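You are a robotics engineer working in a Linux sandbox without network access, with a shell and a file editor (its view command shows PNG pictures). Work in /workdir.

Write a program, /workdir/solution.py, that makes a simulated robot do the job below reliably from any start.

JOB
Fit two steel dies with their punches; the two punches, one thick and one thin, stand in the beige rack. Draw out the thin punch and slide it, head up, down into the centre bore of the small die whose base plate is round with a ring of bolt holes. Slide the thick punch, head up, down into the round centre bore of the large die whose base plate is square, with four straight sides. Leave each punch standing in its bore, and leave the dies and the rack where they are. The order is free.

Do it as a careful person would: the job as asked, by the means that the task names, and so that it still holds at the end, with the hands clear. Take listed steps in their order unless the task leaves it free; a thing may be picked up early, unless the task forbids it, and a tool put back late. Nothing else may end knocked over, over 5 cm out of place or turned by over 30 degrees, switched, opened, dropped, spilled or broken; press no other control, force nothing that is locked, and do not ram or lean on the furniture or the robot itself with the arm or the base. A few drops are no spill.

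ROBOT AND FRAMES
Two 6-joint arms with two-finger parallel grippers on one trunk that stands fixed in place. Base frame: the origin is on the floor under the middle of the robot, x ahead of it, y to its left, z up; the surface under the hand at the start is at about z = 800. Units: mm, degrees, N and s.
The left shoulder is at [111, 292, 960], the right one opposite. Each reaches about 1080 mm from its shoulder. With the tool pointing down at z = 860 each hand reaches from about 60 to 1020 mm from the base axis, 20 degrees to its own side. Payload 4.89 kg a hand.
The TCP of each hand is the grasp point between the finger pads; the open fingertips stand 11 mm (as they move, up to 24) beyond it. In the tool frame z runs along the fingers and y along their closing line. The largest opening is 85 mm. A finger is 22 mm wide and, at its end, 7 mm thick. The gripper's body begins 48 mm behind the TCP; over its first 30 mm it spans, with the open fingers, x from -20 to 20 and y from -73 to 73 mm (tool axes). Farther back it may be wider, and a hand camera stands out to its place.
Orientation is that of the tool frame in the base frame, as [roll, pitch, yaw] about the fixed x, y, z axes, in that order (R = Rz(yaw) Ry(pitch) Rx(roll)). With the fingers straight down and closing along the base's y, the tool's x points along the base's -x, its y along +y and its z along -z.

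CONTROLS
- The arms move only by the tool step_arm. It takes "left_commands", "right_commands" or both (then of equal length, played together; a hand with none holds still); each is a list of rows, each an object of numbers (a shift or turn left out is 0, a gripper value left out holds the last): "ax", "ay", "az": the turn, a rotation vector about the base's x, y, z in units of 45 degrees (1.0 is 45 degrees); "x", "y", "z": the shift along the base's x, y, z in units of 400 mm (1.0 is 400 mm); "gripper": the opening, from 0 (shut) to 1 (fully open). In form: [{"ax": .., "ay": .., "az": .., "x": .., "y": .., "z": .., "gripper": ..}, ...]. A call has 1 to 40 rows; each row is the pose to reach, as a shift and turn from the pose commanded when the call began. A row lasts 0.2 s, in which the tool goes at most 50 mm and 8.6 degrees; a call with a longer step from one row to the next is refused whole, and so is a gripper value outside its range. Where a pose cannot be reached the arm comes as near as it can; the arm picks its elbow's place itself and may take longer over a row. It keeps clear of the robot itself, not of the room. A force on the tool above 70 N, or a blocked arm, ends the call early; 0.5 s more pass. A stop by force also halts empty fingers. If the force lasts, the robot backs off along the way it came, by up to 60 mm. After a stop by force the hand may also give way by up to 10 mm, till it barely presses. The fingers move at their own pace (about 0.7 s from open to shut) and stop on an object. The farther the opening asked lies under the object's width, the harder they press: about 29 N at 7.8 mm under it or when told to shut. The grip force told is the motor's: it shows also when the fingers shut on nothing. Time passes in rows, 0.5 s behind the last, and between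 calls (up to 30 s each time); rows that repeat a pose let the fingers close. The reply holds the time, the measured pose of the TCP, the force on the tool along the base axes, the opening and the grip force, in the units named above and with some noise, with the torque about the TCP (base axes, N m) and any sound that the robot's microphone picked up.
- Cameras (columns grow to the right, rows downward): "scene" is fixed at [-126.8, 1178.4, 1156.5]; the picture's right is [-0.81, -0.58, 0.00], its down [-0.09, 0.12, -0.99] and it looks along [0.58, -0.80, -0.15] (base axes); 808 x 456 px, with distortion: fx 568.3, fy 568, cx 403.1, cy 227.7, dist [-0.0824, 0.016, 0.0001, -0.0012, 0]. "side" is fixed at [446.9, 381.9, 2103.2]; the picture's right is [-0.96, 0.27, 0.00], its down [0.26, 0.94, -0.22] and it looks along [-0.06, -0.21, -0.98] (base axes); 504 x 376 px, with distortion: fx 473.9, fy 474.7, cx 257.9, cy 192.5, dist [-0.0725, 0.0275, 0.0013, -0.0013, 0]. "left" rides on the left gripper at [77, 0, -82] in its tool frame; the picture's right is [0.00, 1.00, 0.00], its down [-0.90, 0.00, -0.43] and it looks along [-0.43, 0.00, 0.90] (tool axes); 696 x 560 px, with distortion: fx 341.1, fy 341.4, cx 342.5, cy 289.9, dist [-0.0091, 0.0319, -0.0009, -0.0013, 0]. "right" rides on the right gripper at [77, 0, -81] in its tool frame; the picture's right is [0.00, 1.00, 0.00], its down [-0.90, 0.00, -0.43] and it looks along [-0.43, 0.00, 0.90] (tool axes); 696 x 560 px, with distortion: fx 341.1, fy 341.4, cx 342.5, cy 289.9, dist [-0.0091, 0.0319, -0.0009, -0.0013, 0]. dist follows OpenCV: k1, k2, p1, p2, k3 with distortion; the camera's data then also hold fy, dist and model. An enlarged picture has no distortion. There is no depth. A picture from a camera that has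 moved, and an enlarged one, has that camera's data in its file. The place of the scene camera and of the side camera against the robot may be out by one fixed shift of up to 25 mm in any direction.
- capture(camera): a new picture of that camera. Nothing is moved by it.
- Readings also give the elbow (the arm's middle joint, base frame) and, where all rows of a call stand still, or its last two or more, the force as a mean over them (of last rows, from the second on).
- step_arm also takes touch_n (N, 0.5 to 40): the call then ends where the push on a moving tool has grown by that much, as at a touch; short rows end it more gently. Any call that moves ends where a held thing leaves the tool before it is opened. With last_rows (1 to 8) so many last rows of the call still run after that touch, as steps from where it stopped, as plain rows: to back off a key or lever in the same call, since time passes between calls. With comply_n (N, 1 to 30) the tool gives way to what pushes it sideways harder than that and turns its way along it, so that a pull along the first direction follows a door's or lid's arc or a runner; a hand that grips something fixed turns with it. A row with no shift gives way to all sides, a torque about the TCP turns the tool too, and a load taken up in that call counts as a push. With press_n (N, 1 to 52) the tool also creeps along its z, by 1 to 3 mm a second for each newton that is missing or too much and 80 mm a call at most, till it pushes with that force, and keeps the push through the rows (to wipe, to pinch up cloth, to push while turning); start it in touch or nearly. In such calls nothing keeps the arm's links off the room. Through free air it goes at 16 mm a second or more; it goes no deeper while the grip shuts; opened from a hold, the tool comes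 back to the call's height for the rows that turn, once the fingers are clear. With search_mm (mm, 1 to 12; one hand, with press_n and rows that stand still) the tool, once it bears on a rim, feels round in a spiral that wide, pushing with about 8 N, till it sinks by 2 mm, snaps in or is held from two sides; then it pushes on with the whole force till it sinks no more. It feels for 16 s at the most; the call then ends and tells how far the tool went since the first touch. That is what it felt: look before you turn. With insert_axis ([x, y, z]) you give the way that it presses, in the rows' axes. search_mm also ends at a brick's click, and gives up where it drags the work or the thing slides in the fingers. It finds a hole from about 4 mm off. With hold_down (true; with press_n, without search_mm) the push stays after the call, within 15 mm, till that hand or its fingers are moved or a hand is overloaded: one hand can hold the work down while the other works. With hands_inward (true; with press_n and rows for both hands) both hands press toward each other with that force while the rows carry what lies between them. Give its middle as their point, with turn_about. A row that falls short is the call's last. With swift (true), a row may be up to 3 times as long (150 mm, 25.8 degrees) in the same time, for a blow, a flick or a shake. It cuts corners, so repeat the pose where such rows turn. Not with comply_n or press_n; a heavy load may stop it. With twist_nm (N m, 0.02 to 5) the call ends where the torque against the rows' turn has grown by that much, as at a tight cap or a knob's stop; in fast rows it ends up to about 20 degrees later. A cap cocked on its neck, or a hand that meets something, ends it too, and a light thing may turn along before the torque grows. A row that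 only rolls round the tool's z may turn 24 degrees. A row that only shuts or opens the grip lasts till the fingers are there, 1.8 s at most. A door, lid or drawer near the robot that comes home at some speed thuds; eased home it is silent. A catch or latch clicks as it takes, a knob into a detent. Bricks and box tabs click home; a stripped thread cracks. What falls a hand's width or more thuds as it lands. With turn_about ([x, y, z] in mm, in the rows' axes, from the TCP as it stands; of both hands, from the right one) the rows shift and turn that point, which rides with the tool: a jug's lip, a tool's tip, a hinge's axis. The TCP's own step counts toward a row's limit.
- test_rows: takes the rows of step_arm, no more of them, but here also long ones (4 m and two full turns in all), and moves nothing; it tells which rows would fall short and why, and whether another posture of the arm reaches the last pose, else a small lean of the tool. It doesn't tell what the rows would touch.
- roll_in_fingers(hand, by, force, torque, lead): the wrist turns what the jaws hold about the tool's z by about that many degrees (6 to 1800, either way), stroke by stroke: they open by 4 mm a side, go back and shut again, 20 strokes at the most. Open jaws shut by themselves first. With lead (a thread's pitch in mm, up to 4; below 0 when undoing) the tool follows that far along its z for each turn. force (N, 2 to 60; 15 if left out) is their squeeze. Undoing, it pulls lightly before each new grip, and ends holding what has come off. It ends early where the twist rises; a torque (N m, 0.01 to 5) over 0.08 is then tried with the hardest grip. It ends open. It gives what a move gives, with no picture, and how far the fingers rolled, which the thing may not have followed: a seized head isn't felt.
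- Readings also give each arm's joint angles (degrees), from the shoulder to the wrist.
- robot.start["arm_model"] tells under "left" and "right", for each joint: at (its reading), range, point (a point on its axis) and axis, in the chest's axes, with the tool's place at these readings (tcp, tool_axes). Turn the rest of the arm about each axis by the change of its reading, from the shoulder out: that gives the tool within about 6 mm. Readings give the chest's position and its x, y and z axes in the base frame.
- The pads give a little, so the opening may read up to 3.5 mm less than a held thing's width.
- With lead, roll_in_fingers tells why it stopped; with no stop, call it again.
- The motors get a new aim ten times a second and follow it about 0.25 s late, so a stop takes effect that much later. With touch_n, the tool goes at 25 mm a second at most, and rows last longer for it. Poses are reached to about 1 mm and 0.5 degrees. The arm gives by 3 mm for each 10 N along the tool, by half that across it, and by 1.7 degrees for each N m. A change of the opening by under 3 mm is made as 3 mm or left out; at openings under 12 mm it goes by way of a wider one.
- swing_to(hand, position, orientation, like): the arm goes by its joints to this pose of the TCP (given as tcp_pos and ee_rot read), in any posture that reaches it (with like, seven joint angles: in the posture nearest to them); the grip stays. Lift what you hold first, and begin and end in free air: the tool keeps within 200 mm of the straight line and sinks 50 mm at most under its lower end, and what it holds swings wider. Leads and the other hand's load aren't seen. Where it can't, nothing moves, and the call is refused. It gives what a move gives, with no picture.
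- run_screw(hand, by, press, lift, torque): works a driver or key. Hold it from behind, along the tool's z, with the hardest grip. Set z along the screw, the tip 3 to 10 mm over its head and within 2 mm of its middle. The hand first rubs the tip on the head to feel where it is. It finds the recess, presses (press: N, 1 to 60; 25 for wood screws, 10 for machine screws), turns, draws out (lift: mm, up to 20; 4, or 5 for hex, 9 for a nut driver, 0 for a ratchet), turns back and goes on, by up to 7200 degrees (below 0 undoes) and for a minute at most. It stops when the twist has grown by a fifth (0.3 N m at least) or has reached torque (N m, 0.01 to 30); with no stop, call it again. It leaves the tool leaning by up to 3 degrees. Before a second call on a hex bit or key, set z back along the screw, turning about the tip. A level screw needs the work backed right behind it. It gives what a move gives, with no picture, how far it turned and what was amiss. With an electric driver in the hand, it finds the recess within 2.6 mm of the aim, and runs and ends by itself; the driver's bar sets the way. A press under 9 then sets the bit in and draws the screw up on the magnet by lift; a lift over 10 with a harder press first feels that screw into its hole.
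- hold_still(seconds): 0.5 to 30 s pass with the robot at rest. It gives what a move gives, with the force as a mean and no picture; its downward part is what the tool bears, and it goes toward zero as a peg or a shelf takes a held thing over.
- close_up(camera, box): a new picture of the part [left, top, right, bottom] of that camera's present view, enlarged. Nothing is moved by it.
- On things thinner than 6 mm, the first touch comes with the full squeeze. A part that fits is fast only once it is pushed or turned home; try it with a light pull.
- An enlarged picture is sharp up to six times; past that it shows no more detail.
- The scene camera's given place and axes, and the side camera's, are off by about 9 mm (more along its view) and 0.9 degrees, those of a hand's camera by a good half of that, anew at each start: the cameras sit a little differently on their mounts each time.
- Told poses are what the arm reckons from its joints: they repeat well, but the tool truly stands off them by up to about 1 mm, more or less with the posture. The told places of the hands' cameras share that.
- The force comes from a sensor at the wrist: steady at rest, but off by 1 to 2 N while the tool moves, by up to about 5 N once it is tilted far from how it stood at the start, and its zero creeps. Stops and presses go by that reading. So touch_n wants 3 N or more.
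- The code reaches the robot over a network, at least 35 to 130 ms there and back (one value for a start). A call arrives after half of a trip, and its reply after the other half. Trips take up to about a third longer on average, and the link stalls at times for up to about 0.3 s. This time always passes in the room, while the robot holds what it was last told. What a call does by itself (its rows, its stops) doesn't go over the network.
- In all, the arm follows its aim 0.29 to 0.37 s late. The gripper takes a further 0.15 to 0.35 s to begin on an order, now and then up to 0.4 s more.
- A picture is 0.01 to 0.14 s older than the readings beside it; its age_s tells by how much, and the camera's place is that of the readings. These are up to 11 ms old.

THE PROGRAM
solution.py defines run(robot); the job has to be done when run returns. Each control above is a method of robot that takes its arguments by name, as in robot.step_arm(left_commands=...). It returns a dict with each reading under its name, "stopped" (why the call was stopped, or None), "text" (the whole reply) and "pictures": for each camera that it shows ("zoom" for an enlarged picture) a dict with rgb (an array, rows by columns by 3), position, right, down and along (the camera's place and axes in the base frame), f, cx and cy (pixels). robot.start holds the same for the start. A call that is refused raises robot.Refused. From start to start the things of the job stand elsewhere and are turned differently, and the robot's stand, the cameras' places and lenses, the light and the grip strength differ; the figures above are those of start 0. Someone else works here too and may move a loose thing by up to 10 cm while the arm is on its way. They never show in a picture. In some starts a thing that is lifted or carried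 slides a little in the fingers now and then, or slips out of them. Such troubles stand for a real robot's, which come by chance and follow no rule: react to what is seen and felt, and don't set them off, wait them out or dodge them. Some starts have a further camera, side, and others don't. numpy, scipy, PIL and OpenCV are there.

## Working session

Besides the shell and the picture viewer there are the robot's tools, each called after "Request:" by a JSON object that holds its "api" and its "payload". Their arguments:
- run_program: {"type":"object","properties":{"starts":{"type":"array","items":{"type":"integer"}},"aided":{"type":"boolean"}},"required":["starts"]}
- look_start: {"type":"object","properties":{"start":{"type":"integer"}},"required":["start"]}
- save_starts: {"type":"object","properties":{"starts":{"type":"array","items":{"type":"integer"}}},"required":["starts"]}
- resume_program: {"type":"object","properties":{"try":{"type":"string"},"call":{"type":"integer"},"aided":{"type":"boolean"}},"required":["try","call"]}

Start 0 reads:
time: 0.0
left_tcp_pos: [598.7, 490.3, 1076.9]
left_ee_rot: [180.0, 0.0, -180.0]
left_ft_force: [0.0, 0.0, 0.0]
left_torque: [0.0, 0.0, 0.0]
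left_width: 85.0
left_grip_force: 0.1
left_joint angles: [-21.7, 5.3, 0.0, 94.1, 99.5, 90.0, -21.7]
left_elbow: [98.9, 428.2, 1383.0]
right_tcp_pos: [546.5, -125.6, 1122.1]
right_ee_rot: [-180.0, 0.0, 180.0]
right_ft_force: [0.0, 0.0, 0.0]
right_torque: [0.0, 0.0, 0.0]
right_width: 85.0
right_grip_force: 0.0
right_joint angles: [17.6, 8.2, 0.0, 84.2, 92.4, 90.0, 17.6]
right_elbow: [115.9, -395.0, 1381.0]
chest position: [-0.0, 0.0, 960.1]
chest axes: [[1.0, 0.0, 0.0], [0.0, 1.0, 0.0], [0.0, 0.0, 1.0]]
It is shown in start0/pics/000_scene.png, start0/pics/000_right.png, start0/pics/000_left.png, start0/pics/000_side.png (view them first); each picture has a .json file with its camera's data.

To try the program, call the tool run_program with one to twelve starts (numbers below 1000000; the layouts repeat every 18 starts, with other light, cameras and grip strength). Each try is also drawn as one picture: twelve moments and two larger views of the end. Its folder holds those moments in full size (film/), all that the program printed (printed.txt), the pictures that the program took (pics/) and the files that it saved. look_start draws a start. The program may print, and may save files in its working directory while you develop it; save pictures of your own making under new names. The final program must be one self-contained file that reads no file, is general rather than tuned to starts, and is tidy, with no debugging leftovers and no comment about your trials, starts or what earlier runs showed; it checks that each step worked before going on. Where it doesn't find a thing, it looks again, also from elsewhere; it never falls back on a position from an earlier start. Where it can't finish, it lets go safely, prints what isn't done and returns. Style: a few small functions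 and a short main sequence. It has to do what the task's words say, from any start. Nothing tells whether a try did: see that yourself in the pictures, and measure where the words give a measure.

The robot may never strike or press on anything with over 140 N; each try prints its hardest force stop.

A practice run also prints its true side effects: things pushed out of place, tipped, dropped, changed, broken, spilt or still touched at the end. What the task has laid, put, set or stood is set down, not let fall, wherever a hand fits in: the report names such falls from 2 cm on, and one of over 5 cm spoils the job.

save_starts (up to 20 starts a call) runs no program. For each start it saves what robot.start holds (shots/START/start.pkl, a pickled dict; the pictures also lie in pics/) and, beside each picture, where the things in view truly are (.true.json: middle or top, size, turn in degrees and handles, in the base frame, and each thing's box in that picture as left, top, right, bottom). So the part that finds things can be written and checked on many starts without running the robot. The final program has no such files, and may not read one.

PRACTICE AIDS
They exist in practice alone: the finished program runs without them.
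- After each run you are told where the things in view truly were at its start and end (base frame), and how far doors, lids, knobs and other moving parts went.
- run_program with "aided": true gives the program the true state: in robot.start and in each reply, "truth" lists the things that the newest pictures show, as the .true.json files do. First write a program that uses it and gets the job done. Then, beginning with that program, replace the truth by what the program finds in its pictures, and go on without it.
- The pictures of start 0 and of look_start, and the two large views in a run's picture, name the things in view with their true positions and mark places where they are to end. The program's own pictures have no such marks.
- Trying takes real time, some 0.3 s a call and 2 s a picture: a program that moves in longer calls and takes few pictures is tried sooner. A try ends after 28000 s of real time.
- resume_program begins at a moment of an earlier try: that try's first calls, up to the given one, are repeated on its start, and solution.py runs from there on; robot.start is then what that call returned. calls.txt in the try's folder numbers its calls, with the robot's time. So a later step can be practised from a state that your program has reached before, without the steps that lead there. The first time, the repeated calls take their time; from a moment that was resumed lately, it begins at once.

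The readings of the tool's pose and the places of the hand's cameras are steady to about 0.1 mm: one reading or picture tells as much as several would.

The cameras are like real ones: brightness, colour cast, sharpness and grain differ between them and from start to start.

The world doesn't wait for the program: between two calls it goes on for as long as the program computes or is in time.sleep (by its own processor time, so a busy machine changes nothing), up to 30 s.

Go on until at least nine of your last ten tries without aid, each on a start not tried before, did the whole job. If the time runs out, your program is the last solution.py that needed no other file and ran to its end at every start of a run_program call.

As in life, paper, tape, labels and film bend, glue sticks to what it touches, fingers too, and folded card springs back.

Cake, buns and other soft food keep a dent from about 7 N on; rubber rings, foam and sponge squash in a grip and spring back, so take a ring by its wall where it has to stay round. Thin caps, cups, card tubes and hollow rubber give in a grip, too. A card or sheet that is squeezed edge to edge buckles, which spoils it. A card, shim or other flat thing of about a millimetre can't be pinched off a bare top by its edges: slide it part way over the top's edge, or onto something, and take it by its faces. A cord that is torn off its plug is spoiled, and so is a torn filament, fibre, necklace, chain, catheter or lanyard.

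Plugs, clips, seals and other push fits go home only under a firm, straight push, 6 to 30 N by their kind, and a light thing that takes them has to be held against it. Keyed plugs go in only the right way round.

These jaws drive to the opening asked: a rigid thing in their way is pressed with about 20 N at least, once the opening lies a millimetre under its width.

```bash
cd /workdir; ls -laR . | head -50; cat start0/pics/*.json; nproc; free -g; python3 -c "import cv2, scipy, numpy; print(cv2.__version__, scipy.__version__, numpy.__version__)"
```

```text
.:
total 16
drwxr-xr-x  4 agent agent 4096 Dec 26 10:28 .
drwxr-xr-x 22 root  root  4096 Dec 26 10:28 ..
drwxr-xr-x  2 agent agent 4096 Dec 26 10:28 pics
drwxr-xr-x  3 agent agent 4096 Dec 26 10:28 start0

./pics:
total 8
drwxr-xr-x 2 agent agent 4096 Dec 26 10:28 .
drwxr-xr-x 4 agent agent 4096 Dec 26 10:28 ..

./start0:
total 12
drwxr-xr-x 3 agent agent 4096 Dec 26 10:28 .
drwxr-xr-x 4 agent agent 4096 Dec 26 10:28 ..
drwxr-xr-x 2 agent agent 4096 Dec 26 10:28 pics

./start0/pics:
total 1928
drwxr-xr-x 2 agent agent   4096 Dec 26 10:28 .
drwxr-xr-x 3 agent agent   4096 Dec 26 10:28 ..
-rw-r--r-- 1 agent agent    273 Jan  1  1970 000_left.json
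-rw-r--r-- 1 agent agent 554768 Jan  1  1970 000_left.png
-rw-r--r-- 1 agent agent    276 Jan  1  1970 000_right.json
-rw-r--r-- 1 agent agent 530825 Jan  1  1970 000_right.png
-rw-r--r-- 1 agent agent    277 Jan  1  1970 000_scene.json
-rw-r--r-- 1 agent agent 530188 Jan  1  1970 000_scene.png
-rw-r--r-- 1 agent agent    275 Jan  1  1970 000_side.json
-rw-r--r-- 1 agent agent 326133 Jan  1  1970 000_side.png
{"position": [521.5, 490.5, 1158.4], "right": [-0.0003, 1.0, 0.0003], "down": [0.9027, 0.0001, 0.4302], "along": [0.4302, 0.0003, -0.9027], "f": 341.1, "cx": 342.5, "cy": 289.9, "fy": 341.4, "dist": [-0.0091, 0.0319, -0.0009, -0.0013, 0], "model": "radial", "age_s": 0.028}{"position": [470.9, -125.7, 1203.7], "right": [0.0004, 1.0, -0.0001], "down": [0.9025, -0.0002, 0.4305], "along": [0.4305, -0.0002, -0.9025], "f": 341.1, "cx": 342.5, "cy": 289.9, "fy": 341.4, "dist": [-0.0091, 0.0319, -0.0009, -0.0013, 0], "model": "radial", "age_s": 0.054}{"position": [-126.8, 1178.4, 1156.5], "right": [-0.8131, -0.5821, 0.0], "down": [-0.0886, 0.1237, -0.9884], "along": [0.5754, -0.8036, -0.1521], "f": 568.3, "cx": 403.1, "cy": 227.7, "fy": 568.0, "dist": [-0.0824, 0.016, 0.0001, -0.0012, 0], "model": "radial", "age_s": 0.106}{"position": [446.9, 381.9, 2103.2], "right": [-0.9633, 0.2685, 0.0], "down": [0.2618, 0.9393, -0.2219], "along": [-0.0596, -0.2138, -0.9751], "f": 473.9, "cx": 257.9, "cy": 192.5, "fy": 474.7, "dist": [-0.0725, 0.0275, 0.0013, -0.0013, 0], "model": "radial", "age_s": 0.102}2
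               total        used        free      shared  buff/cache   available
Mem:               3           0           3           0           0           3
Swap:              0           0           0
4.12.0 1.16.1 2.3.5
```

View /workdir/start0/pics/000_scene.png

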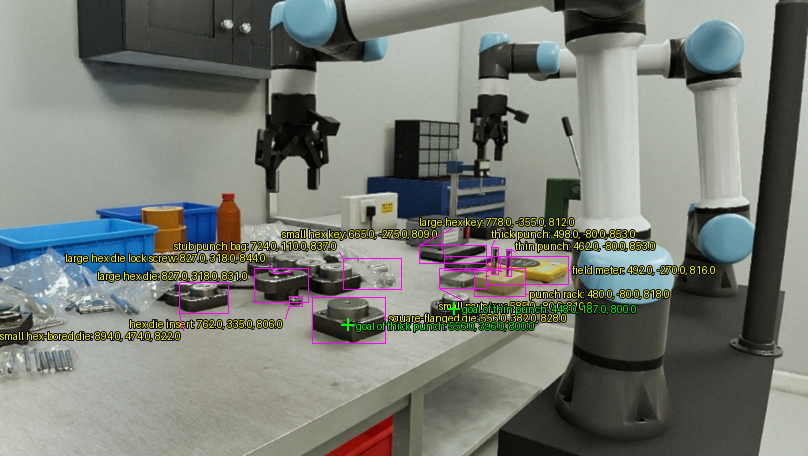

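View /workdir/start0/pics/000_right.png

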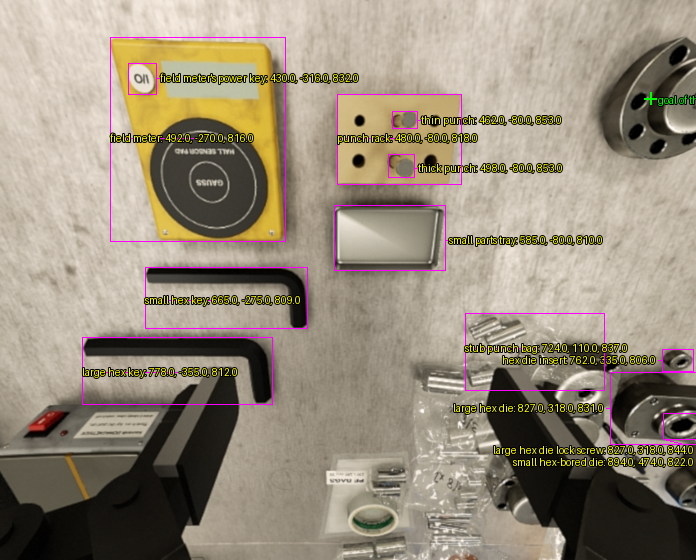

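View /workdir/start0/pics/000_left.png

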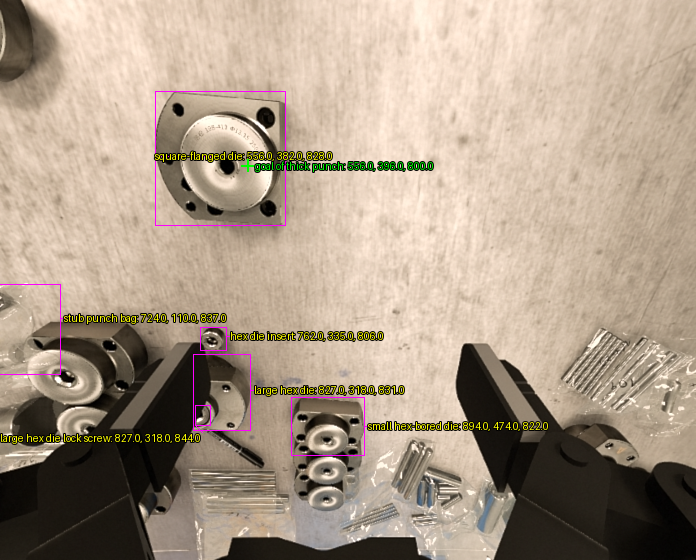

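View /workdir/start0/pics/000_side.png

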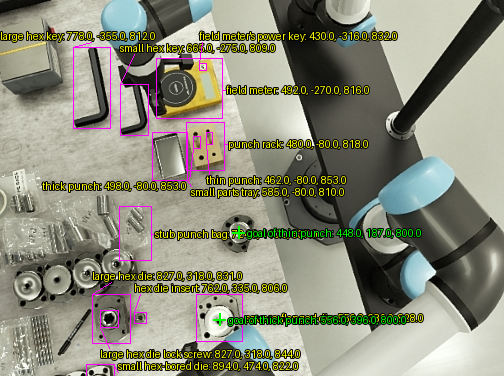

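Request:
{"api": "save_starts", "payload": {"starts": [0,1,2,3,4,5,6,7,8,9,10,11,12,13,14,15,16,17]}}

```text
shots/0: start.pkl, pics/000_scene.true.json, pics/000_right.true.json, pics/000_left.true.json, pics/000_side.true.json
shots/1: start.pkl, pics/000_scene.true.json, pics/000_right.true.json, pics/000_left.true.json, pics/000_side.true.json
shots/2: start.pkl, pics/000_scene.true.json, pics/000_right.true.json, pics/000_left.true.json, pics/000_side.true.json
shots/3: start.pkl, pics/000_scene.true.json, pics/000_right.true.json, pics/000_left.true.json
shots/4: start.pkl, pics/000_scene.true.json, pics/000_right.true.json, pics/000_left.true.json
shots/5: start.pkl, pics/000_scene.true.json, pics/000_right.true.json, pics/000_left.true.json
shots/6: start.pkl, pics/000_scene.true.json, pics/000_right.true.json, pics/000_left.true.json, pics/000_side.true.json
shots/7: start.pkl, pics/000_scene.true.json, pics/000_right.true.json, pics/000_left.true.json, pics/000_side.true.json
shots/8: start.pkl, pics/000_scene.true.json, pics/000_right.true.json, pics/000_left.true.json, pics/000_side.true.json
shots/9: start.pkl, pics/000_scene.true.json, pics/000_right.true.json, pics/000_left.true.json, pics/000_side.true.json
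shots/10: start.pkl, pics/000_scene.true.json, pics/000_right.true.json, pics/000_left.true.json, pics/000_side.true.json
shots/11: start.pkl, pics/000_scene.true.json, pics/000_right.true.json, pics/000_left.true.json, pics/000_side.true.json
shots/12: start.pkl, pics/000_scene.true.json, pics/000_right.true.json, pics/000_left.true.json, pics/000_side.true.json
shots/13: start.pkl, pics/000_scene.true.json, pics/000_right.true.json, pics/000_left.true.json, pics/000_side.true.json
shots/14: start.pkl, pics/000_scene.true.json, pics/000_right.true.json, pics/000_left.true.json
shots/15: start.pkl, pics/000_scene.true.json, pics/000_right.true.json, pics/000_left.true.json
shots/16: start.pkl, pics/000_scene.true.json, pics/000_right.true.json, pics/000_left.true.json, pics/000_side.true.json
shots/17: start.pkl, pics/000_scene.true.json, pics/000_right.true.json, pics/000_left.true.json, pics/000_side.true.json
```

```bash
cd /workdir; ls shots/0/pics; cat shots/0/pics/000_side.true.json; echo; python3 -c "
import pickle
s=pickle.load(open('shots/0/start.pkl','rb'))
for k,v in s.items():
    if k=='pictures':
        for c,p in v.items(): print(c,{a:(b if a!='rgb' else b.shape) for a,b in p.items()})
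    else: print(k,repr(v))
"
```

```text
000_left.json
000_left.png
000_left.true.json
000_right.json
000_right.png
000_right.true.json
000_scene.json
000_scene.png
000_scene.true.json
000_side.json
000_side.png
000_side.true.json
{"time_s": 0.0, "things": [{"name": "thin punch", "centre": [462.0, -80.0, 853.0], "size": [12.0, 12.0, 95.0], "yaw": -90.0, "tilt": 0, "foot_top_z": [806.0, 901.0], "box": [206, 132, 212, 144]}, {"name": "19b-110 die bore", "top": [448.0, 187.0, 800.0], "size": [9.0, 9.0], "yaw": -113.0}, {"name": "thick punch", "centre": [498.0, -80.0, 853.0], "size": [15.0, 15.0, 95.0], "yaw": -90.0, "tilt": 0, "foot_top_z": [806.0, 901.0], "box": [193, 136, 200, 148]}, {"name": "19b-410 die bore", "top": [556.0, 396.0, 800.0], "size": [12.0, 12.0], "yaw": 178.0}, {"name": "square-flanged die", "centre": [556.0, 382.0, 828.0], "size": [106.0, 110.0, 56.0], "yaw": 176.0, "tilt": 0, "foot_top_z": [800.0, 856.0], "box": [196, 294, 242, 341]}, {"name": "punch rack", "centre": [480.0, -80.0, 818.0], "size": [116.0, 80.0, 36.0], "yaw": -90.0, "tilt": 0, "foot_top_z": [800.0, 836.0], "box": [186, 122, 224, 170]}, {"name": "small parts tray", "centre": [585.0, -80.0, 810.0], "size": [125.0, 75.0, 20.0], "yaw": -90.0, "tilt": 0, "foot_top_z": [800.0, 820.0], "box": [152, 132, 187, 180]}, {"name": "field meter", "centre": [492.0, -270.0, 816.0], "size": [140.0, 185.0, 33.0], "yaw": -90.0, "tilt": 0, "foot_top_z": [800.0, 833.0], "box": [156, 58, 222, 118]}, {"name": "hex die insert", "centre": [762.0, 335.0, 806.0], "size": [27.0, 27.0, 13.0], "yaw": -90.0, "tilt": 0, "foot_top_z": [800.0, 813.0], "box": [134, 312, 146, 323]}, {"name": "small hex key", "centre": [665.0, -275.0, 809.0], "size": [191.0, 81.0, 19.0], "yaw": -90.0, "tilt": 0, "foot_top_z": [800.0, 819.0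], "box": [120, 84, 148, 135]}, {"name": "field meter's power key", "centre": [430.0, -316.0, 832.0], "handles": [[430.0, -316.0, 833.0]], "moves": "slides", "axis": [0.0, 0.0, -1.0], "now": -0.0, "shut_open": [0.0, 2.0], "box": [199, 63, 206, 70]}, {"name": "large hex die lock screw", "centre": [827.0, 318.0, 844.0], "moves": "turns", "axis": [0.0, 0.0, 1.0], "pivot": [827.0, 318.0, 852.0], "now": 0.0, "shut_open": [0.0, 360.0], "box": [100, 310, 118, 327]}, {"name": "large hex die", "centre": [827.0, 318.0, 831.0], "size": [120.0, 77.0, 63.0], "yaw": -93.0, "tilt": 0, "foot_top_z": [800.0, 863.0], "box": [92, 294, 130, 343]}, {"name": "small hex-bored die", "centre": [894.0, 474.0, 822.0], "size": [98.0, 58.0, 44.0], "yaw": -96.0, "tilt": 0, "foot_top_z": [800.0, 844.0], "box": [86, 364, 114, 390]}, {"name": "stub punch bag", "centre": [724.0, 110.0, 837.0], "size": [162.0, 75.0, 73.0], "yaw": -90.0, "tilt": 0, "foot_top_z": [800.0, 873.0], "box": [119, 206, 151, 260]}, {"name": "large hex key", "centre": [778.0, -355.0, 812.0], "size": [238.0, 104.0, 24.0], "yaw": -90.0, "tilt": 0, "foot_top_z": [800.0, 824.0], "box": [73, 47, 110, 128]}]}
stopped None
text 'time: 0.0\nleft_tcp_pos: [598.7, 490.3, 1076.9]\nleft_ee_rot: [180.0, 0.0, -180.0]\nleft_ft_force: [0.0, 0.0, 0.0]\nleft_torque: [0.0, 0.0, 0.0]\nleft_width: 85.0\nleft_grip_force: 0.1\nleft_joint angles: [-21.7, 5.3, 0.0, 94.1, 99.5, 90.0, -21.7]\nleft_elbow: [98.9, 428.2, 1383.0]\nright_tcp_pos: [546.5, -125.6, 1122.1]\nright_ee_rot: [-180.0, 0.0, 180.0]\nright_ft_force: [0.0, 0.0, 0.0]\nright_torque: [0.0, 0.0, 0.0]\nright_width: 85.0\nright_grip_force: 0.0\nright_joint angles: [17.6, 8.2, 0.0, 84.2, 92.4, 90.0, 17.6]\nright_elbow: [115.9, -395.0, 1381.0]\nchest position: [-0.0, 0.0, 960.1]\nchest axes: [[1.0,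 0.0, 0.0], [0.0, 1.0, 0.0], [0.0, 0.0, 1.0]]'
time 0.0
left_tcp_pos [598.7, 490.3, 1076.9]
left_ee_rot [180.0, 0.0, -180.0]
left_ft_force [0.0, 0.0, 0.0]
left_torque [0.0, 0.0, 0.0]
left_width 85.0
left_grip_force 0.1
left_joint angles [-21.7, 5.3, 0.0, 94.1, 99.5, 90.0, -21.7]
left_elbow [98.9, 428.2, 1383.0]
right_tcp_pos [546.5, -125.6, 1122.1]
right_ee_rot [-180.0, 0.0, 180.0]
right_ft_force [0.0, 0.0, 0.0]
right_torque [0.0, 0.0, 0.0]
right_width 85.0
right_grip_force 0.0
right_joint angles [17.6, 8.2, 0.0, 84.2, 92.4, 90.0, 17.6]
right_elbow [115.9, -395.0, 1381.0]
chest position [-0.0, 0.0, 960.1]
chest axes [[1.0, 0.0, 0.0], [0.0, 1.0, 0.0], [0.0, 0.0, 1.0]]
scene {'position': array([-126.8, 1178.4, 1156.5]), 'right': array([-0.8131, -0.5821,  0.    ]), 'down': array([-0.0886,  0.1237, -0.9884]), 'along': array([ 0.5754, -0.8036, -0.1521]), 'f': 568.3, 'cx': 403.1, 'cy': 227.7, 'fy': 568.0, 'dist': array([-0.0824,  0.016 ,  0.0001, -0.0012,  0.    ]), 'model': 'radial', 'age_s': 0.106, 'rgb': (456, 808, 3)}
right {'position': array([ 470.9, -125.7, 1203.7]), 'right': array([ 4.e-04,  1.e+00, -1.e-04]), 'down': array([ 9.025e-01, -2.000e-04,  4.305e-01]), 'along': array([ 4.305e-01, -2.000e-04, -9.025e-01]), 'f': 341.1, 'cx': 342.5, 'cy': 289.9, 'fy': 341.4, 'dist': array([-0.0091,  0.0319, -0.0009, -0.0013,  0.    ]), 'model': 'radial', 'age_s': 0.054, 'rgb': (560, 696, 3)}
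left {'position': array([ 521.5,  490.5, 1158.4]), 'right': array([-3.e-04,  1.e+00,  3.e-04]), 'down': array([9.027e-01, 1.000e-04, 4.302e-01]), 'along': array([ 4.302e-01,  3.000e-04, -9.027e-01]), 'f': 341.1, 'cx': 342.5, 'cy': 289.9, 'fy': 341.4, 'dist': array([-0.0091,  0.0319, -0.0009, -0.0013,  0.    ]), 'model': 'radial', 'age_s': 0.028, 'rgb': (560, 696, 3)}
side {'position': array([ 446.9,  381.9, 2103.2]), 'right': array([-0.9633,  0.2685,  0.    ]), 'down': array([ 0.2618,  0.9393, -0.2219]), 'along': array([-0.0596, -0.2138, -0.9751]), 'f': 473.9, 'cx': 257.9, 'cy': 192.5, 'fy': 474.7, 'dist': array([-0.0725,  0.0275,  0.0013, -0.0013,  0.    ]), 'model': 'radial', 'age_s': 0.102, 'rgb': (376, 504, 3)}
arm_model {'left': {'at': [-21.72, 5.34, 0.0, 94.11, 99.46, 90.0, -21.73], 'range': [[-170.0, 170.0], [-95.0, 112.0], [0.0, 0.0], [2.0, 164.0], [-66.0, 273.0], [-170.0, 170.0], [-175.0, 175.0]], 'point': [[60.0, 420.0, 0.0], [111.1, 291.8, 0.0], [111.1, 291.8, 0.0], [99.3, 428.1, 423.2], [458.5, 571.2, 358.8], [505.5, 453.3, 358.8], [598.5, 490.3, 258.8]], 'axis': [[0.0, 0.0, -1.0], [-0.3701, 0.929, 0.0], [0.0, 0.0, 0.0], [-0.3701, 0.929, 0.0], [0.3701, -0.929, 0.0], [0.929, 0.3701, 0.0001], [-0.0001, -0.0001, 1.0]], 'slides': [False, False, False, False, False, False, False], 'tcp': [598.5, 490.3, 116.8], 'tool_axes': [[-1.0, 0.0001, -0.0001], [0.0001, 1.0, 0.0001], [0.0001, 0.0001, -1.0]]}, 'right': {'at': [17.56, 8.25, 0.0, 84.15, 92.4, 90.01, 17.6], 'range': [[-170.0, 170.0], [-95.0, 112.0], [0.0, 0.0], [2.0, 164.0], [-66.0, 273.0], [-170.0, 170.0], [-175.0, 175.0]], 'point': [[60.0, -420.0, 0.0], [18.4, -288.4, 0.0], [18.4, -288.4, 0.0], [116.0, -394.9, 420.6], [489.4, -276.7, 404.2], [451.1, -155.6, 404.2], [546.4, -125.5, 304.2]], 'axis': [[0.0, 0.0, 1.0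], [-0.3018, 0.9534, 0.0], [0.0, 0.0, 0.0], [-0.3018, 0.9534, 0.0], [0.3018, -0.9534, 0.0], [-0.9534, -0.3018, -0.0001], [0.0001, -0.0002, -1.0]], 'slides': [False, False, False, False, False, False, False], 'tcp': [546.5, -125.5, 162.2], 'tool_axes': [[-1.0, 0.0007, -0.0001], [0.0007, 1.0, -0.0002], [0.0001, -0.0002, -1.0]]}}
```

```bash
cd /workdir; cat > truth.py <<'E'
import json,glob,pickle
def truth(s):
    T={}
    for f in glob.glob(f'shots/{s}/pics/*.true.json'):
        for t in json.load(open(f))['things']:
            T.setdefault(t['name'],t)
    return T
if __name__=='__main__':
    import sys
    for s in (map(int,sys.argv[1:]) if len(sys.argv)>1 else range(18)):
        T=truth(s); st=pickle.load(open(f'shots/{s}/start.pkl','rb'))
        print('==',s,st['left_tcp_pos'],st['left_ee_rot'],st['right_tcp_pos'],st['right_ee_rot'],st['chest position'],st['pictures']['scene']['position'])
        for n,t in T.items():
            if any(k in n for k in('punch','bore','flanged','round')) and 'bag' not in n and 'hex' not in n:
                print('  ',n,t.get('centre',t.get('top')),t.get('size'),t.get('yaw'),t.get('foot_top_z'))
        print('   others',[(n,t.get('centre')) for n,t in T.items() if not (any(k in n for k in('punch','bore','flanged','round')) and 'bag' not in n and 'hex' not in n) and 'moves' not in t])
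E
python3 truth.py
```

```text
== 0 [598.7, 490.3, 1076.9] [180.0, 0.0, -180.0] [546.5, -125.6, 1122.1] [-180.0, 0.0, 180.0] [-0.0, 0.0, 960.1] [-126.8 1178.4 1156.5]
   thin punch [462.0, -80.0, 853.0] [12.0, 12.0, 95.0] -90.0 [806.0, 901.0]
   19b-110 die bore [448.0, 187.0, 800.0] [9.0, 9.0] -113.0 None
   thick punch [498.0, -80.0, 853.0] [15.0, 15.0, 95.0] -90.0 [806.0, 901.0]
   19b-410 die bore [556.0, 396.0, 800.0] [12.0, 12.0] 178.0 None
   square-flanged die [556.0, 382.0, 828.0] [106.0, 110.0, 56.0] 176.0 [800.0, 856.0]
   punch rack [480.0, -80.0, 818.0] [116.0, 80.0, 36.0] -90.0 [800.0, 836.0]
   others [('small parts tray', [585.0, -80.0, 810.0]), ('field meter', [492.0, -270.0, 816.0]), ('hex die insert', [762.0, 335.0, 806.0]), ('small hex key', [665.0, -275.0, 809.0]), ('large hex die', [827.0, 318.0, 831.0]), ('small hex-bored die', [894.0, 474.0, 822.0]), ('stub punch bag', [724.0, 110.0, 837.0]), ('large hex key', [778.0, -355.0, 812.0])]
== 1 [507.6, 237.9, 1073.5] [180.0, 0.0, -180.0] [524.0, -200.3, 1144.7] [-179.9, 0.0, -180.0] [-0.1, 0.0, 960.2] [ 156.7  762.3 1230.1]
   thin punch [362.0, -130.0, 853.0] [12.0, 12.0, 95.0] -90.0 [806.0, 901.0]
   19b-110 die bore [318.0, 18.0, 800.0] [9.0, 9.0] -129.0 None
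   thick punch [398.0, -130.0, 853.0] [15.0, 15.0, 95.0] -90.0 [806.0, 901.0]
   19b-410 die bore [512.0, 266.0, 800.0] [12.0, 12.0] 102.0 None
   square-flanged die [499.0, 262.0, 828.0] [106.0, 110.0, 56.0] 101.0 [800.0, 856.0]
   punch rack [380.0, -130.0, 818.0] [116.0, 80.0, 36.0] -90.0 [800.0, 836.0]
   others [('hex die insert', [662.0, 285.0, 806.0]), ('large hex-bored die', [682.0, 136.0, 828.0]), ('large hex die', [727.0, 268.0, 831.0]), ('small parts tray', [485.0, -130.0, 810.0]), ('stub punch bag', [624.0, 60.0, 837.0]), ('small hex key', [564.0, -325.0, 809.0]), ('field meter', [392.0, -320.0, 816.0]), ('labelled insert pack', [708.0, 59.0, 824.0])]
== 2 [564.3, 285.3, 1071.8] [180.0, 0.0, 180.0] [531.7, -178.4, 1068.4] [-179.9, 0.0, -180.0] [-0.0, -0.2, 960.1] [ 243.7 -681.6 1175.1]
   thin punch [362.0, -180.0, 853.0] [12.0, 12.0, 95.0] -90.0 [806.0, 901.0]
   19b-110 die bore [337.0, 93.0, 800.0] [9.0, 9.0] 27.0 None
   thick punch [398.0, -180.0, 853.0] [15.0, 15.0, 95.0] -90.0 [806.0, 901.0]
   19b-410 die bore [494.0, 258.0, 800.0] [12.0, 12.0] -160.0 None
   square-flanged die [499.0, 245.0, 828.0] [106.0, 110.0, 56.0] -162.0 [800.0, 856.0]
   punch rack [380.0, -180.0, 818.0] [116.0, 80.0, 36.0] -90.0 [800.0, 836.0]
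   others [('small parts tray', [485.0, -180.0, 810.0]), ('hex die insert', [662.0, 235.0, 806.0]), ('large hex die', [727.0, 218.0, 831.0]), ('small hex key', [565.0, -375.0, 809.0]), ('stub punch bag', [624.0, 10.0, 837.0]), ('punch blank bag', [739.0, -57.0, 840.0]), ('large hex-bored die', [682.0, 86.0, 828.0]), ('field meter', [392.0, -370.0, 816.0]), ('small hex-bored die', [794.0, 374.0, 822.0])]
== 3 [587.6, 327.5, 1107.2] [180.0, 0.0, 180.0] [599.4, -171.5, 1090.0] [179.9, 0.0, -180.0] [0.0, 0.1, 959.9] [ 334.3  209.6 2097.3]
   thin punch [412.0, -130.0, 853.0] [12.0, 12.0, 95.0] -90.0 [806.0, 901.0]
   19b-110 die bore [366.0, 133.0, 800.0] [9.0, 9.0] -80.0 None
   thick punch [448.0, -130.0, 853.0] [15.0, 15.0, 95.0] -90.0 [806.0, 901.0]
   19b-410 die bore [420.0, 300.0, 800.0] [12.0, 12.0] -38.0 None
   punch rack [430.0, -130.0, 818.0] [116.0, 80.0, 36.0] -90.0 [800.0, 836.0]
   square-flanged die [428.0, 311.0, 828.0] [106.0, 110.0, 56.0] -39.0 [800.0, 856.0]
   others [('small parts tray', [535.0, -130.0, 810.0]), ('small hex key', [614.0, -325.0, 809.0]), ('hex die insert', [712.0, 285.0, 806.0]), ('large hex die', [777.0, 268.0, 831.0]), ('field meter', [442.0, -320.0, 816.0]), ('punch blank bag', [789.0, -7.0, 840.0]), ('stub punch bag', [674.0, 60.0, 837.0]), ('large hex key', [728.0, -405.0, 812.0]), ('large hex-bored die', [732.0, 136.0, 828.0])]
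== 4 [518.9, 303.6, 1038.1] [-180.0, 0.0, 179.9] [566.8, -188.4, 1050.3] [-180.0, 0.0, 180.0] [0.0, -0.0, 960.0] [ 564.   257.4 2085.6]
   thin punch [412.0, -130.0, 853.0] [12.0, 12.0, 95.0] -90.0 [806.0, 901.0]
   19b-110 die bore [403.0, 138.0, 800.0] [9.0, 9.0] -66.0 None
   thick punch [448.0, -130.0, 853.0] [15.0, 15.0, 95.0] -90.0 [806.0, 901.0]
   square-flanged die [548.0, 380.0, 828.0] [106.0, 110.0, 56.0] -43.0 [800.0, 856.0]
   punch rack [430.0, -130.0, 818.0] [116.0, 80.0, 36.0] -90.0 [800.0, 836.0]
   round-flanged die [413.0, 141.0, 822.0] [102.0, 81.0, 44.0] -71.0 [800.0, 844.0]
   others [('small parts tray', [535.0, -130.0, 810.0]), ('small hex key', [614.0, -325.0, 809.0]), ('field meter', [442.0, -320.0, 816.0]), ('hex die insert', [712.0, 285.0, 806.0]), ('large hex die', [777.0, 268.0, 831.0]), ('large hex key', [728.0, -405.0, 812.0]), ('stub punch bag', [674.0, 60.0, 837.0]), ('punch blank bag', [789.0, -7.0, 840.0])]
== 5 [526.0, 286.6, 1088.1] [-180.0, 0.0, -180.0] [525.5, -194.8, 1107.8] [179.9, 0.0, 179.9] [-0.1, -0.1, 959.9] [ 571.1   33.1 1711.5]
   thin punch [362.0, -130.0, 853.0] [12.0, 12.0, 95.0] -90.0 [806.0, 901.0]
   19b-110 die bore [372.0, 31.0, 800.0] [9.0, 9.0] -89.0 None
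   thick punch [398.0, -130.0, 853.0] [15.0, 15.0, 95.0] -90.0 [806.0, 901.0]
   square-flanged die [467.0, 342.0, 828.0] [106.0, 110.0, 56.0] -85.0 [800.0, 856.0]
   punch rack [380.0, -130.0, 818.0] [116.0, 80.0, 36.0] -90.0 [800.0, 836.0]
   others [('small parts tray', [485.0, -130.0, 810.0]), ('hex die insert', [662.0, 285.0, 806.0]), ('small hex key', [564.0, -325.0, 809.0]), ('large hex die', [727.0, 268.0, 831.0]), ('large hex-bored die', [682.0, 136.0, 828.0]), ('field meter', [392.0, -320.0, 816.0]), ('large hex key', [678.0, -405.0, 812.0]), ('punch blank bag', [739.0, -7.0, 840.0]), ('stub punch bag', [624.0, 60.0, 837.0])]
== 6 [634.0, 230.6, 1043.6] [-180.0, 0.0, 180.0] [581.5, -391.6, 1141.6] [-179.9, 0.0, 180.0] [-0.0, -0.1, 960.1] [ 6.1930e+02 -1.5000e+00  1.7606e+03]
   thin punch [362.0, -180.0, 853.0] [12.0, 12.0, 95.0] -90.0 [806.0, 901.0]
   19b-110 die bore [369.0, 16.0, 800.0] [9.0, 9.0] -95.0 None
   thick punch [398.0, -180.0, 853.0] [15.0, 15.0, 95.0] -90.0 [806.0, 901.0]
   square-flanged die [404.0, 151.0, 828.0] [106.0, 110.0, 56.0] -12.0 [800.0, 856.0]
   large round-bored die [842.0, 86.0, 828.0] [119.0, 79.0, 56.0] -92.0 [800.0, 856.0]
   others [('large hex die', [727.0, 218.0, 831.0]), ('hex die insert', [662.0, 235.0, 806.0]), ('large hex-bored die', [682.0, 86.0, 828.0]), ('marker pen', [834.0, 221.0, 805.0]), ('small hex-bored die', [794.0, 374.0, 822.0]), ('labelled insert pack', [708.0, 9.0, 824.0]), ('small hex key', [564.0, -375.0, 809.0]), ('large hex key', [678.0, -455.0, 812.0]), ('stub punch bag', [624.0, 10.0, 837.0])]
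== 7 [659.8, 176.2, 1048.9] [180.0, 0.0, -180.0] [545.1, -267.4, 1101.6] [-180.0, 0.0, 180.0] [-0.1, 0.1, 960.0] [-249.7 -826.5 1342.9]
   thin punch [462.0, -180.0, 853.0] [12.0, 12.0, 95.0] -90.0 [806.0, 901.0]
   19b-110 die bore [454.0, -22.0, 800.0] [9.0, 9.0] -57.0 None
   thick punch [498.0, -180.0, 853.0] [15.0, 15.0, 95.0] -90.0 [806.0, 901.0]
   square-flanged die [469.0, 188.0, 828.0] [106.0, 110.0, 56.0] -151.0 [800.0, 856.0]
   punch rack [480.0, -180.0, 818.0] [116.0, 80.0, 36.0] -90.0 [800.0, 836.0]
   others [('hex die insert', [762.0, 235.0, 806.0]), ('large hex-bored die', [782.0, 86.0, 828.0]), ('large hex die', [827.0, 218.0, 831.0]), ('field meter', [492.0, -370.0, 816.0]), ('small parts tray', [585.0, -180.0, 810.0]), ('stub punch bag', [724.0, 10.0, 837.0]), ('small hex key', [664.0, -375.0, 809.0]), ('labelled insert pack', [808.0, 9.0, 824.0])]
== 8 [608.0, 247.6, 1118.1] [180.0, 0.1, -180.0] [562.5, -302.0, 1101.5] [180.0, 0.0, 180.0] [-0.1, -0.1, 960.0] [1198.8 -755.6 1271.6]
   thin punch [462.0, -180.0, 853.0] [12.0, 12.0, 95.0] -90.0 [806.0, 901.0]
   19b-110 die bore [583.0, -46.0, 800.0] [9.0, 9.0] 38.0 None
   thick punch [498.0, -180.0, 853.0] [15.0, 15.0, 95.0] -90.0 [806.0, 901.0]
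   19b-410 die bore [494.0, 300.0, 800.0] [12.0, 12.0] -114.0 None
   square-flanged die [507.0, 295.0, 828.0] [106.0, 110.0, 56.0] -115.0 [800.0, 856.0]
   punch rack [480.0, -180.0, 818.0] [116.0, 80.0, 36.0] -90.0 [800.0, 836.0]
   round-flanged die [578.0, -38.0, 822.0] [102.0, 81.0, 44.0] 32.0 [800.0, 844.0]
   others [('field meter', [492.0, -370.0, 816.0]), ('small hex key', [664.0, -375.0, 809.0]), ('small parts tray', [585.0, -180.0, 810.0]), ('hex die insert', [762.0, 235.0, 806.0]), ('large hex die', [827.0, 218.0, 831.0]), ('large hex key', [778.0, -455.0, 812.0]), ('large hex-bored die', [782.0, 86.0, 828.0])]
== 9 [561.3, 297.3, 1041.0] [180.0, 0.0, 179.9] [572.9, -191.4, 1044.1] [-180.0, 0.1, 179.9] [0.0, 0.0, 960.0] [ 636.4 -640.8 1091.2]
   thin punch [412.0, -180.0, 853.0] [12.0, 12.0, 95.0] -90.0 [806.0, 901.0]
   19b-110 die bore [418.0, 75.0, 800.0] [9.0, 9.0] 43.0 None
   thick punch [448.0, -180.0, 853.0] [15.0, 15.0, 95.0] -90.0 [806.0, 901.0]
   square-flanged die [547.0, 305.0, 828.0] [106.0, 110.0, 56.0] -141.0 [800.0, 856.0]
   punch rack [430.0, -180.0, 818.0] [116.0, 80.0, 36.0] -90.0 [800.0, 836.0]
   round-flanged die [412.0, 83.0, 822.0] [102.0, 81.0, 44.0] 38.0 [800.0, 844.0]
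   others [('small parts tray', [535.0, -180.0, 810.0]), ('hex die insert', [712.0, 235.0, 806.0]), ('small hex key', [614.0, -375.0, 809.0]), ('stub punch bag', [674.0, 10.0, 837.0]), ('large hex die', [777.0, 218.0, 831.0]), ('punch blank bag', [789.0, -57.0, 840.0]), ('field meter', [442.0, -370.0, 816.0]), ('large hex-bored die', [732.0, 86.0, 828.0]), ('large hex key', [728.0, -455.0, 812.0])]
== 10 [535.6, 166.0, 1038.4] [180.0, 0.0, 180.0] [498.8, -255.2, 1059.3] [180.0, 0.0, 180.0] [-0.0, 0.1, 959.9] [ 907.1 -529.1 1196.5]
   thin punch [462.0, -180.0, 853.0] [12.0, 12.0, 95.0] -90.0 [806.0, 901.0]
   19b-110 die bore [420.0, 115.0, 800.0] [9.0, 9.0] 20.0 None
   thick punch [498.0, -180.0, 853.0] [15.0, 15.0, 95.0] -90.0 [806.0, 901.0]
   19b-410 die bore [608.0, 122.0, 800.0] [12.0, 12.0] 116.0 None
   square-flanged die [596.0, 115.0, 828.0] [106.0, 110.0, 56.0] 114.0 [800.0, 856.0]
   punch rack [480.0, -180.0, 818.0] [116.0, 80.0, 36.0] -90.0 [800.0, 836.0]
   round-flanged die [417.0, 125.0, 822.0] [102.0, 81.0, 44.0] 15.0 [800.0, 844.0]
   others [('field meter', [492.0, -370.0, 816.0]), ('small parts tray', [585.0, -180.0, 810.0]), ('small hex key', [664.0, -375.0, 809.0]), ('hex die insert', [762.0, 235.0, 806.0]), ('large hex-bored die', [782.0, 86.0, 828.0]), ('stub punch bag', [724.0, 10.0, 837.0]), ('large hex die', [827.0, 218.0, 831.0])]
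== 11 [634.7, 451.7, 1128.9] [-180.0, 0.0, 180.0] [473.0, -31.6, 1121.4] [-180.0, 0.1, -179.9] [0.1, -0.1, 960.0] [ 187.1 -624.4 1137.1]
   thin punch [412.0, -80.0, 853.0] [12.0, 12.0, 95.0] -90.0 [806.0, 901.0]
   19b-110 die bore [402.0, 284.0, 800.0] [9.0, 9.0] 25.0 None
   thick punch [448.0, -80.0, 853.0] [15.0, 15.0, 95.0] -90.0 [806.0, 901.0]
   19b-410 die bore [570.0, 360.0, 800.0] [12.0, 12.0] -68.0 None
   punch rack [430.0, -80.0, 818.0] [116.0, 80.0, 36.0] -90.0 [800.0, 836.0]
   square-flanged die [583.0, 366.0, 828.0] [106.0, 110.0, 56.0] -69.0 [800.0, 856.0]
   small round-bored die [903.0, 473.0, 822.0] [98.0, 59.0, 44.0] -96.0 [800.0, 844.0]
   others [('small parts tray', [535.0, -80.0, 810.0]), ('hex die insert', [712.0, 335.0, 806.0]), ('large hex die', [777.0, 318.0, 831.0]), ('small hex-bored die', [844.0, 474.0, 822.0]), ('stub punch bag', [674.0, 110.0, 837.0]), ('field meter', [442.0, -270.0, 816.0]), ('small hex key', [614.0, -275.0, 809.0]), ('punch blank bag', [789.0, 43.0, 840.0])]
== 12 [508.8, 314.0, 1106.0] [180.0, 0.0, 180.0] [529.7, -182.6, 1124.3] [179.9, 0.1, 179.9] [-0.0, 0.0, 960.1] [ 206.6 -652.  1157.4]
   thin punch [462.0, -130.0, 853.0] [12.0, 12.0, 95.0] -90.0 [806.0, 901.0]
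   19b-110 die bore [546.0, 87.0, 800.0] [9.0, 9.0] -10.0 None
   thick punch [498.0, -130.0, 853.0] [15.0, 15.0, 95.0] -90.0 [806.0, 901.0]
   square-flanged die [609.0, 336.0, 828.0] [106.0, 110.0, 56.0] 41.0 [800.0, 856.0]
   punch rack [480.0, -130.0, 818.0] [116.0, 80.0, 36.0] -90.0 [800.0, 836.0]
   round-flanged die [549.0, 97.0, 822.0] [102.0, 81.0, 44.0] -16.0 [800.0, 844.0]
   others [('small parts tray', [585.0, -130.0, 810.0]), ('field meter', [492.0, -320.0, 816.0]), ('small hex key', [664.0, -325.0, 809.0]), ('hex die insert', [762.0, 285.0, 806.0]), ('stub punch bag', [724.0, 60.0, 837.0]), ('large hex die', [827.0, 268.0, 831.0]), ('large hex-bored die', [782.0, 136.0, 828.0]), ('large hex key', [778.0, -405.0, 812.0])]
== 13 [521.9, 205.4, 1096.6] [-180.0, 0.0, -180.0] [524.0, -198.8, 1096.0] [179.9, 0.0, -180.0] [0.0, -0.1, 960.0] [-264.8 -793.8 1355.1]
   thin punch [412.0, -130.0, 853.0] [12.0, 12.0, 95.0] -90.0 [806.0, 901.0]
   19b-110 die bore [529.0, 93.0, 800.0] [9.0, 9.0] -67.0 None
   thick punch [448.0, -130.0, 853.0] [15.0, 15.0, 95.0] -90.0 [806.0, 901.0]
   19b-410 die bore [520.0, 285.0, 800.0] [12.0, 12.0] 153.0 None
   square-flanged die [514.0, 272.0, 828.0] [106.0, 110.0, 56.0] 152.0 [800.0, 856.0]
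   round-flanged die [539.0, 96.0, 822.0] [102.0, 81.0, 44.0] -72.0 [800.0, 844.0]
   punch rack [430.0, -130.0, 818.0] [116.0, 80.0, 36.0] -90.0 [800.0, 836.0]
   others [('small parts tray', [535.0, -130.0, 810.0]), ('small hex key', [614.0, -325.0, 809.0]), ('field meter', [442.0, -320.0, 816.0]), ('large hex-bored die', [732.0, 136.0, 828.0]), ('hex die insert', [712.0, 285.0, 806.0]), ('stub punch bag', [674.0, 60.0, 837.0]), ('large hex die', [777.0, 268.0, 831.0])]
== 14 [688.9, 246.1, 1039.1] [-180.0, 0.0, 180.0] [640.1, -321.3, 1061.9] [180.0, 0.0, 180.0] [0.0, 0.0, 960.1] [ 225.7   80.3 2147.2]
   thin punch [412.0, -180.0, 853.0] [12.0, 12.0, 95.0] -90.0 [806.0, 901.0]
   19b-110 die bore [375.0, 56.0, 800.0] [9.0, 9.0] 127.0 None
   thick punch [448.0, -180.0, 853.0] [15.0, 15.0, 95.0] -90.0 [806.0, 901.0]
   small round-bored die [903.0, 373.0, 822.0] [98.0, 59.0, 44.0] -96.0 [800.0, 844.0]
   others [('large hex die', [777.0, 218.0, 831.0]), ('hex die insert', [712.0, 235.0, 806.0]), ('small hex key', [614.0, -375.0, 809.0]), ('large hex-bored die', [732.0, 86.0, 828.0]), ('large hex key', [728.0, -455.0, 812.0]), ('small hex-bored die', [844.0, 374.0, 822.0]), ('marker pen', [884.0, 221.0, 805.0]), ('small parts tray', [535.0, -180.0, 810.0]), ('field meter', [442.0, -370.0, 816.0]), ('marker cap', [926.0, 261.0, 805.0])]
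== 15 [541.7, 142.8, 1040.4] [180.0, 0.0, 180.0] [582.8, -399.4, 1074.0] [-180.0, 0.0, 180.0] [0.2, -0.2, 960.1] [ 688.5  -93.7 2081.2]
   thin punch [462.0, -180.0, 853.0] [12.0, 12.0, 95.0] -90.0 [806.0, 901.0]
   19b-110 die bore [425.0, -6.0, 800.0] [9.0, 9.0] 93.0 None
   thick punch [498.0, -180.0, 853.0] [15.0, 15.0, 95.0] -90.0 [806.0, 901.0]
   square-flanged die [606.0, 130.0, 828.0] [106.0, 110.0, 56.0] 81.0 [800.0, 856.0]
   round-flanged die [415.0, -6.0, 822.0] [102.0, 81.0, 44.0] 88.0 [800.0, 844.0]
   punch rack [480.0, -180.0, 818.0] [116.0, 80.0, 36.0] -90.0 [800.0, 836.0]
   others [('field meter', [492.0, -370.0, 816.0]), ('small hex key', [665.0, -375.0, 809.0]), ('large hex key', [778.0, -455.0, 812.0]), ('large hex-bored die', [782.0, 86.0, 828.0]), ('stub punch bag', [724.0, 10.0, 837.0]), ('hex die insert', [762.0, 235.0, 806.0]), ('small parts tray', [585.0, -180.0, 810.0]), ('large hex die', [827.0, 218.0, 831.0])]
== 16 [486.2, 279.0, 1143.1] [180.0, 0.0, 179.9] [618.2, -170.9, 1104.5] [-180.0, 0.0, 180.0] [-0.0, -0.2, 960.1] [1057.6 -273.7 1090.9]
   thin punch [362.0, -130.0, 853.0] [12.0, 12.0, 95.0] -90.0 [806.0, 901.0]
   19b-110 die bore [338.0, 105.0, 800.0] [9.0, 9.0] 36.0 None
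   thick punch [398.0, -130.0, 853.0] [15.0, 15.0, 95.0] -90.0 [806.0, 901.0]
   square-flanged die [476.0, 308.0, 828.0] [106.0, 110.0, 56.0] -46.0 [800.0, 856.0]
   punch rack [380.0, -130.0, 818.0] [116.0, 80.0, 36.0] -90.0 [800.0, 836.0]
   others [('small parts tray', [485.0, -130.0, 810.0]), ('small hex key', [564.0, -325.0, 809.0]), ('punch blank bag', [739.0, -7.0, 840.0]), ('stub punch bag', [624.0, 60.0, 837.0]), ('large hex key', [678.0, -405.0, 812.0]), ('stepped die bag', [787.0, -3.0, 855.0]), ('hex die insert', [662.0, 285.0, 806.0]), ('labelled insert pack', [708.0, 59.0, 824.0]), ('field meter', [392.0, -320.0, 816.0]), ('large hex die', [727.0, 268.0, 831.0])]
== 17 [566.2, 211.3, 1130.0] [-179.9, 0.0, 180.0] [576.1, -317.5, 1131.7] [180.0, 0.0, -180.0] [-0.0, -0.1, 960.0] [  -18.3 -1041.2  1234.1]
   thin punch [462.0, -180.0, 853.0] [12.0, 12.0, 95.0] -90.0 [806.0, 901.0]
   19b-110 die bore [607.0, -48.0, 800.0] [9.0, 9.0] -17.0 None
   thick punch [498.0, -180.0, 853.0] [15.0, 15.0, 95.0] -90.0 [806.0, 901.0]
   19b-410 die bore [539.0, 146.0, 800.0] [12.0, 12.0] 166.0 None
   square-flanged die [536.0, 132.0, 828.0] [106.0, 110.0, 56.0] 165.0 [800.0, 856.0]
   punch rack [480.0, -180.0, 818.0] [116.0, 80.0, 36.0] -90.0 [800.0, 836.0]
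   round-flanged die [611.0, -39.0, 822.0] [102.0, 81.0, 44.0] -23.0 [800.0, 844.0]
   others [('field meter', [492.0, -370.0, 816.0]), ('small hex key', [664.0, -375.0, 809.0]), ('small parts tray', [585.0, -180.0, 810.0]), ('hex die insert', [762.0, 235.0, 806.0]), ('large hex key', [778.0, -455.0, 812.0]), ('large hex-bored die', [782.0, 86.0, 828.0]), ('large hex die', [827.0, 218.0, 831.0])]
```

```bash
cd /workdir; mkdir -p view; cat > mont.py <<'E'
import cv2,numpy as np,sys
def mont(ims,cols,w=None,labels=None):
    if w: ims=[cv2.resize(i,(w,int(i.shape[0]*w/i.shape[1])),interpolation=cv2.INTER_AREA) for i in ims]
    H=max(i.shape[0] for i in ims);W=max(i.shape[1] for i in ims)
    rows=(len(ims)+cols-1)//cols
    o=np.zeros((rows*H,cols*W,3),np.uint8)
    for k,i in enumerate(ims):
        y,x=k//cols*H,k%cols*W
        o[y:y+i.shape[0],x:x+i.shape[1]]=i
        if labels: cv2.putText(o,str(labels[k]),(x+4,y+16),0,0.5,(0,0,255),1)
    return o
E
python3 -c "
from mont import *
ims=[];L=[]
for s in range(6):
  for c in ('right','left'):
    ims.append(cv2.imread(f'shots/{s}/pics/000_{c}.png'));L.append(f'{s}{c}')
cv2.imwrite('view/a.png',mont(ims,4,480,L))
ims=[];L=[]
for s in range(6,12):
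  for c in ('right','left'):
    ims.append(cv2.imread(f'shots/{s}/pics/000_{c}.png'));L.append(f'{s}{c}')
cv2.imwrite('view/b.png',mont(ims,4,480,L))
"
```

```text
(no output)
```

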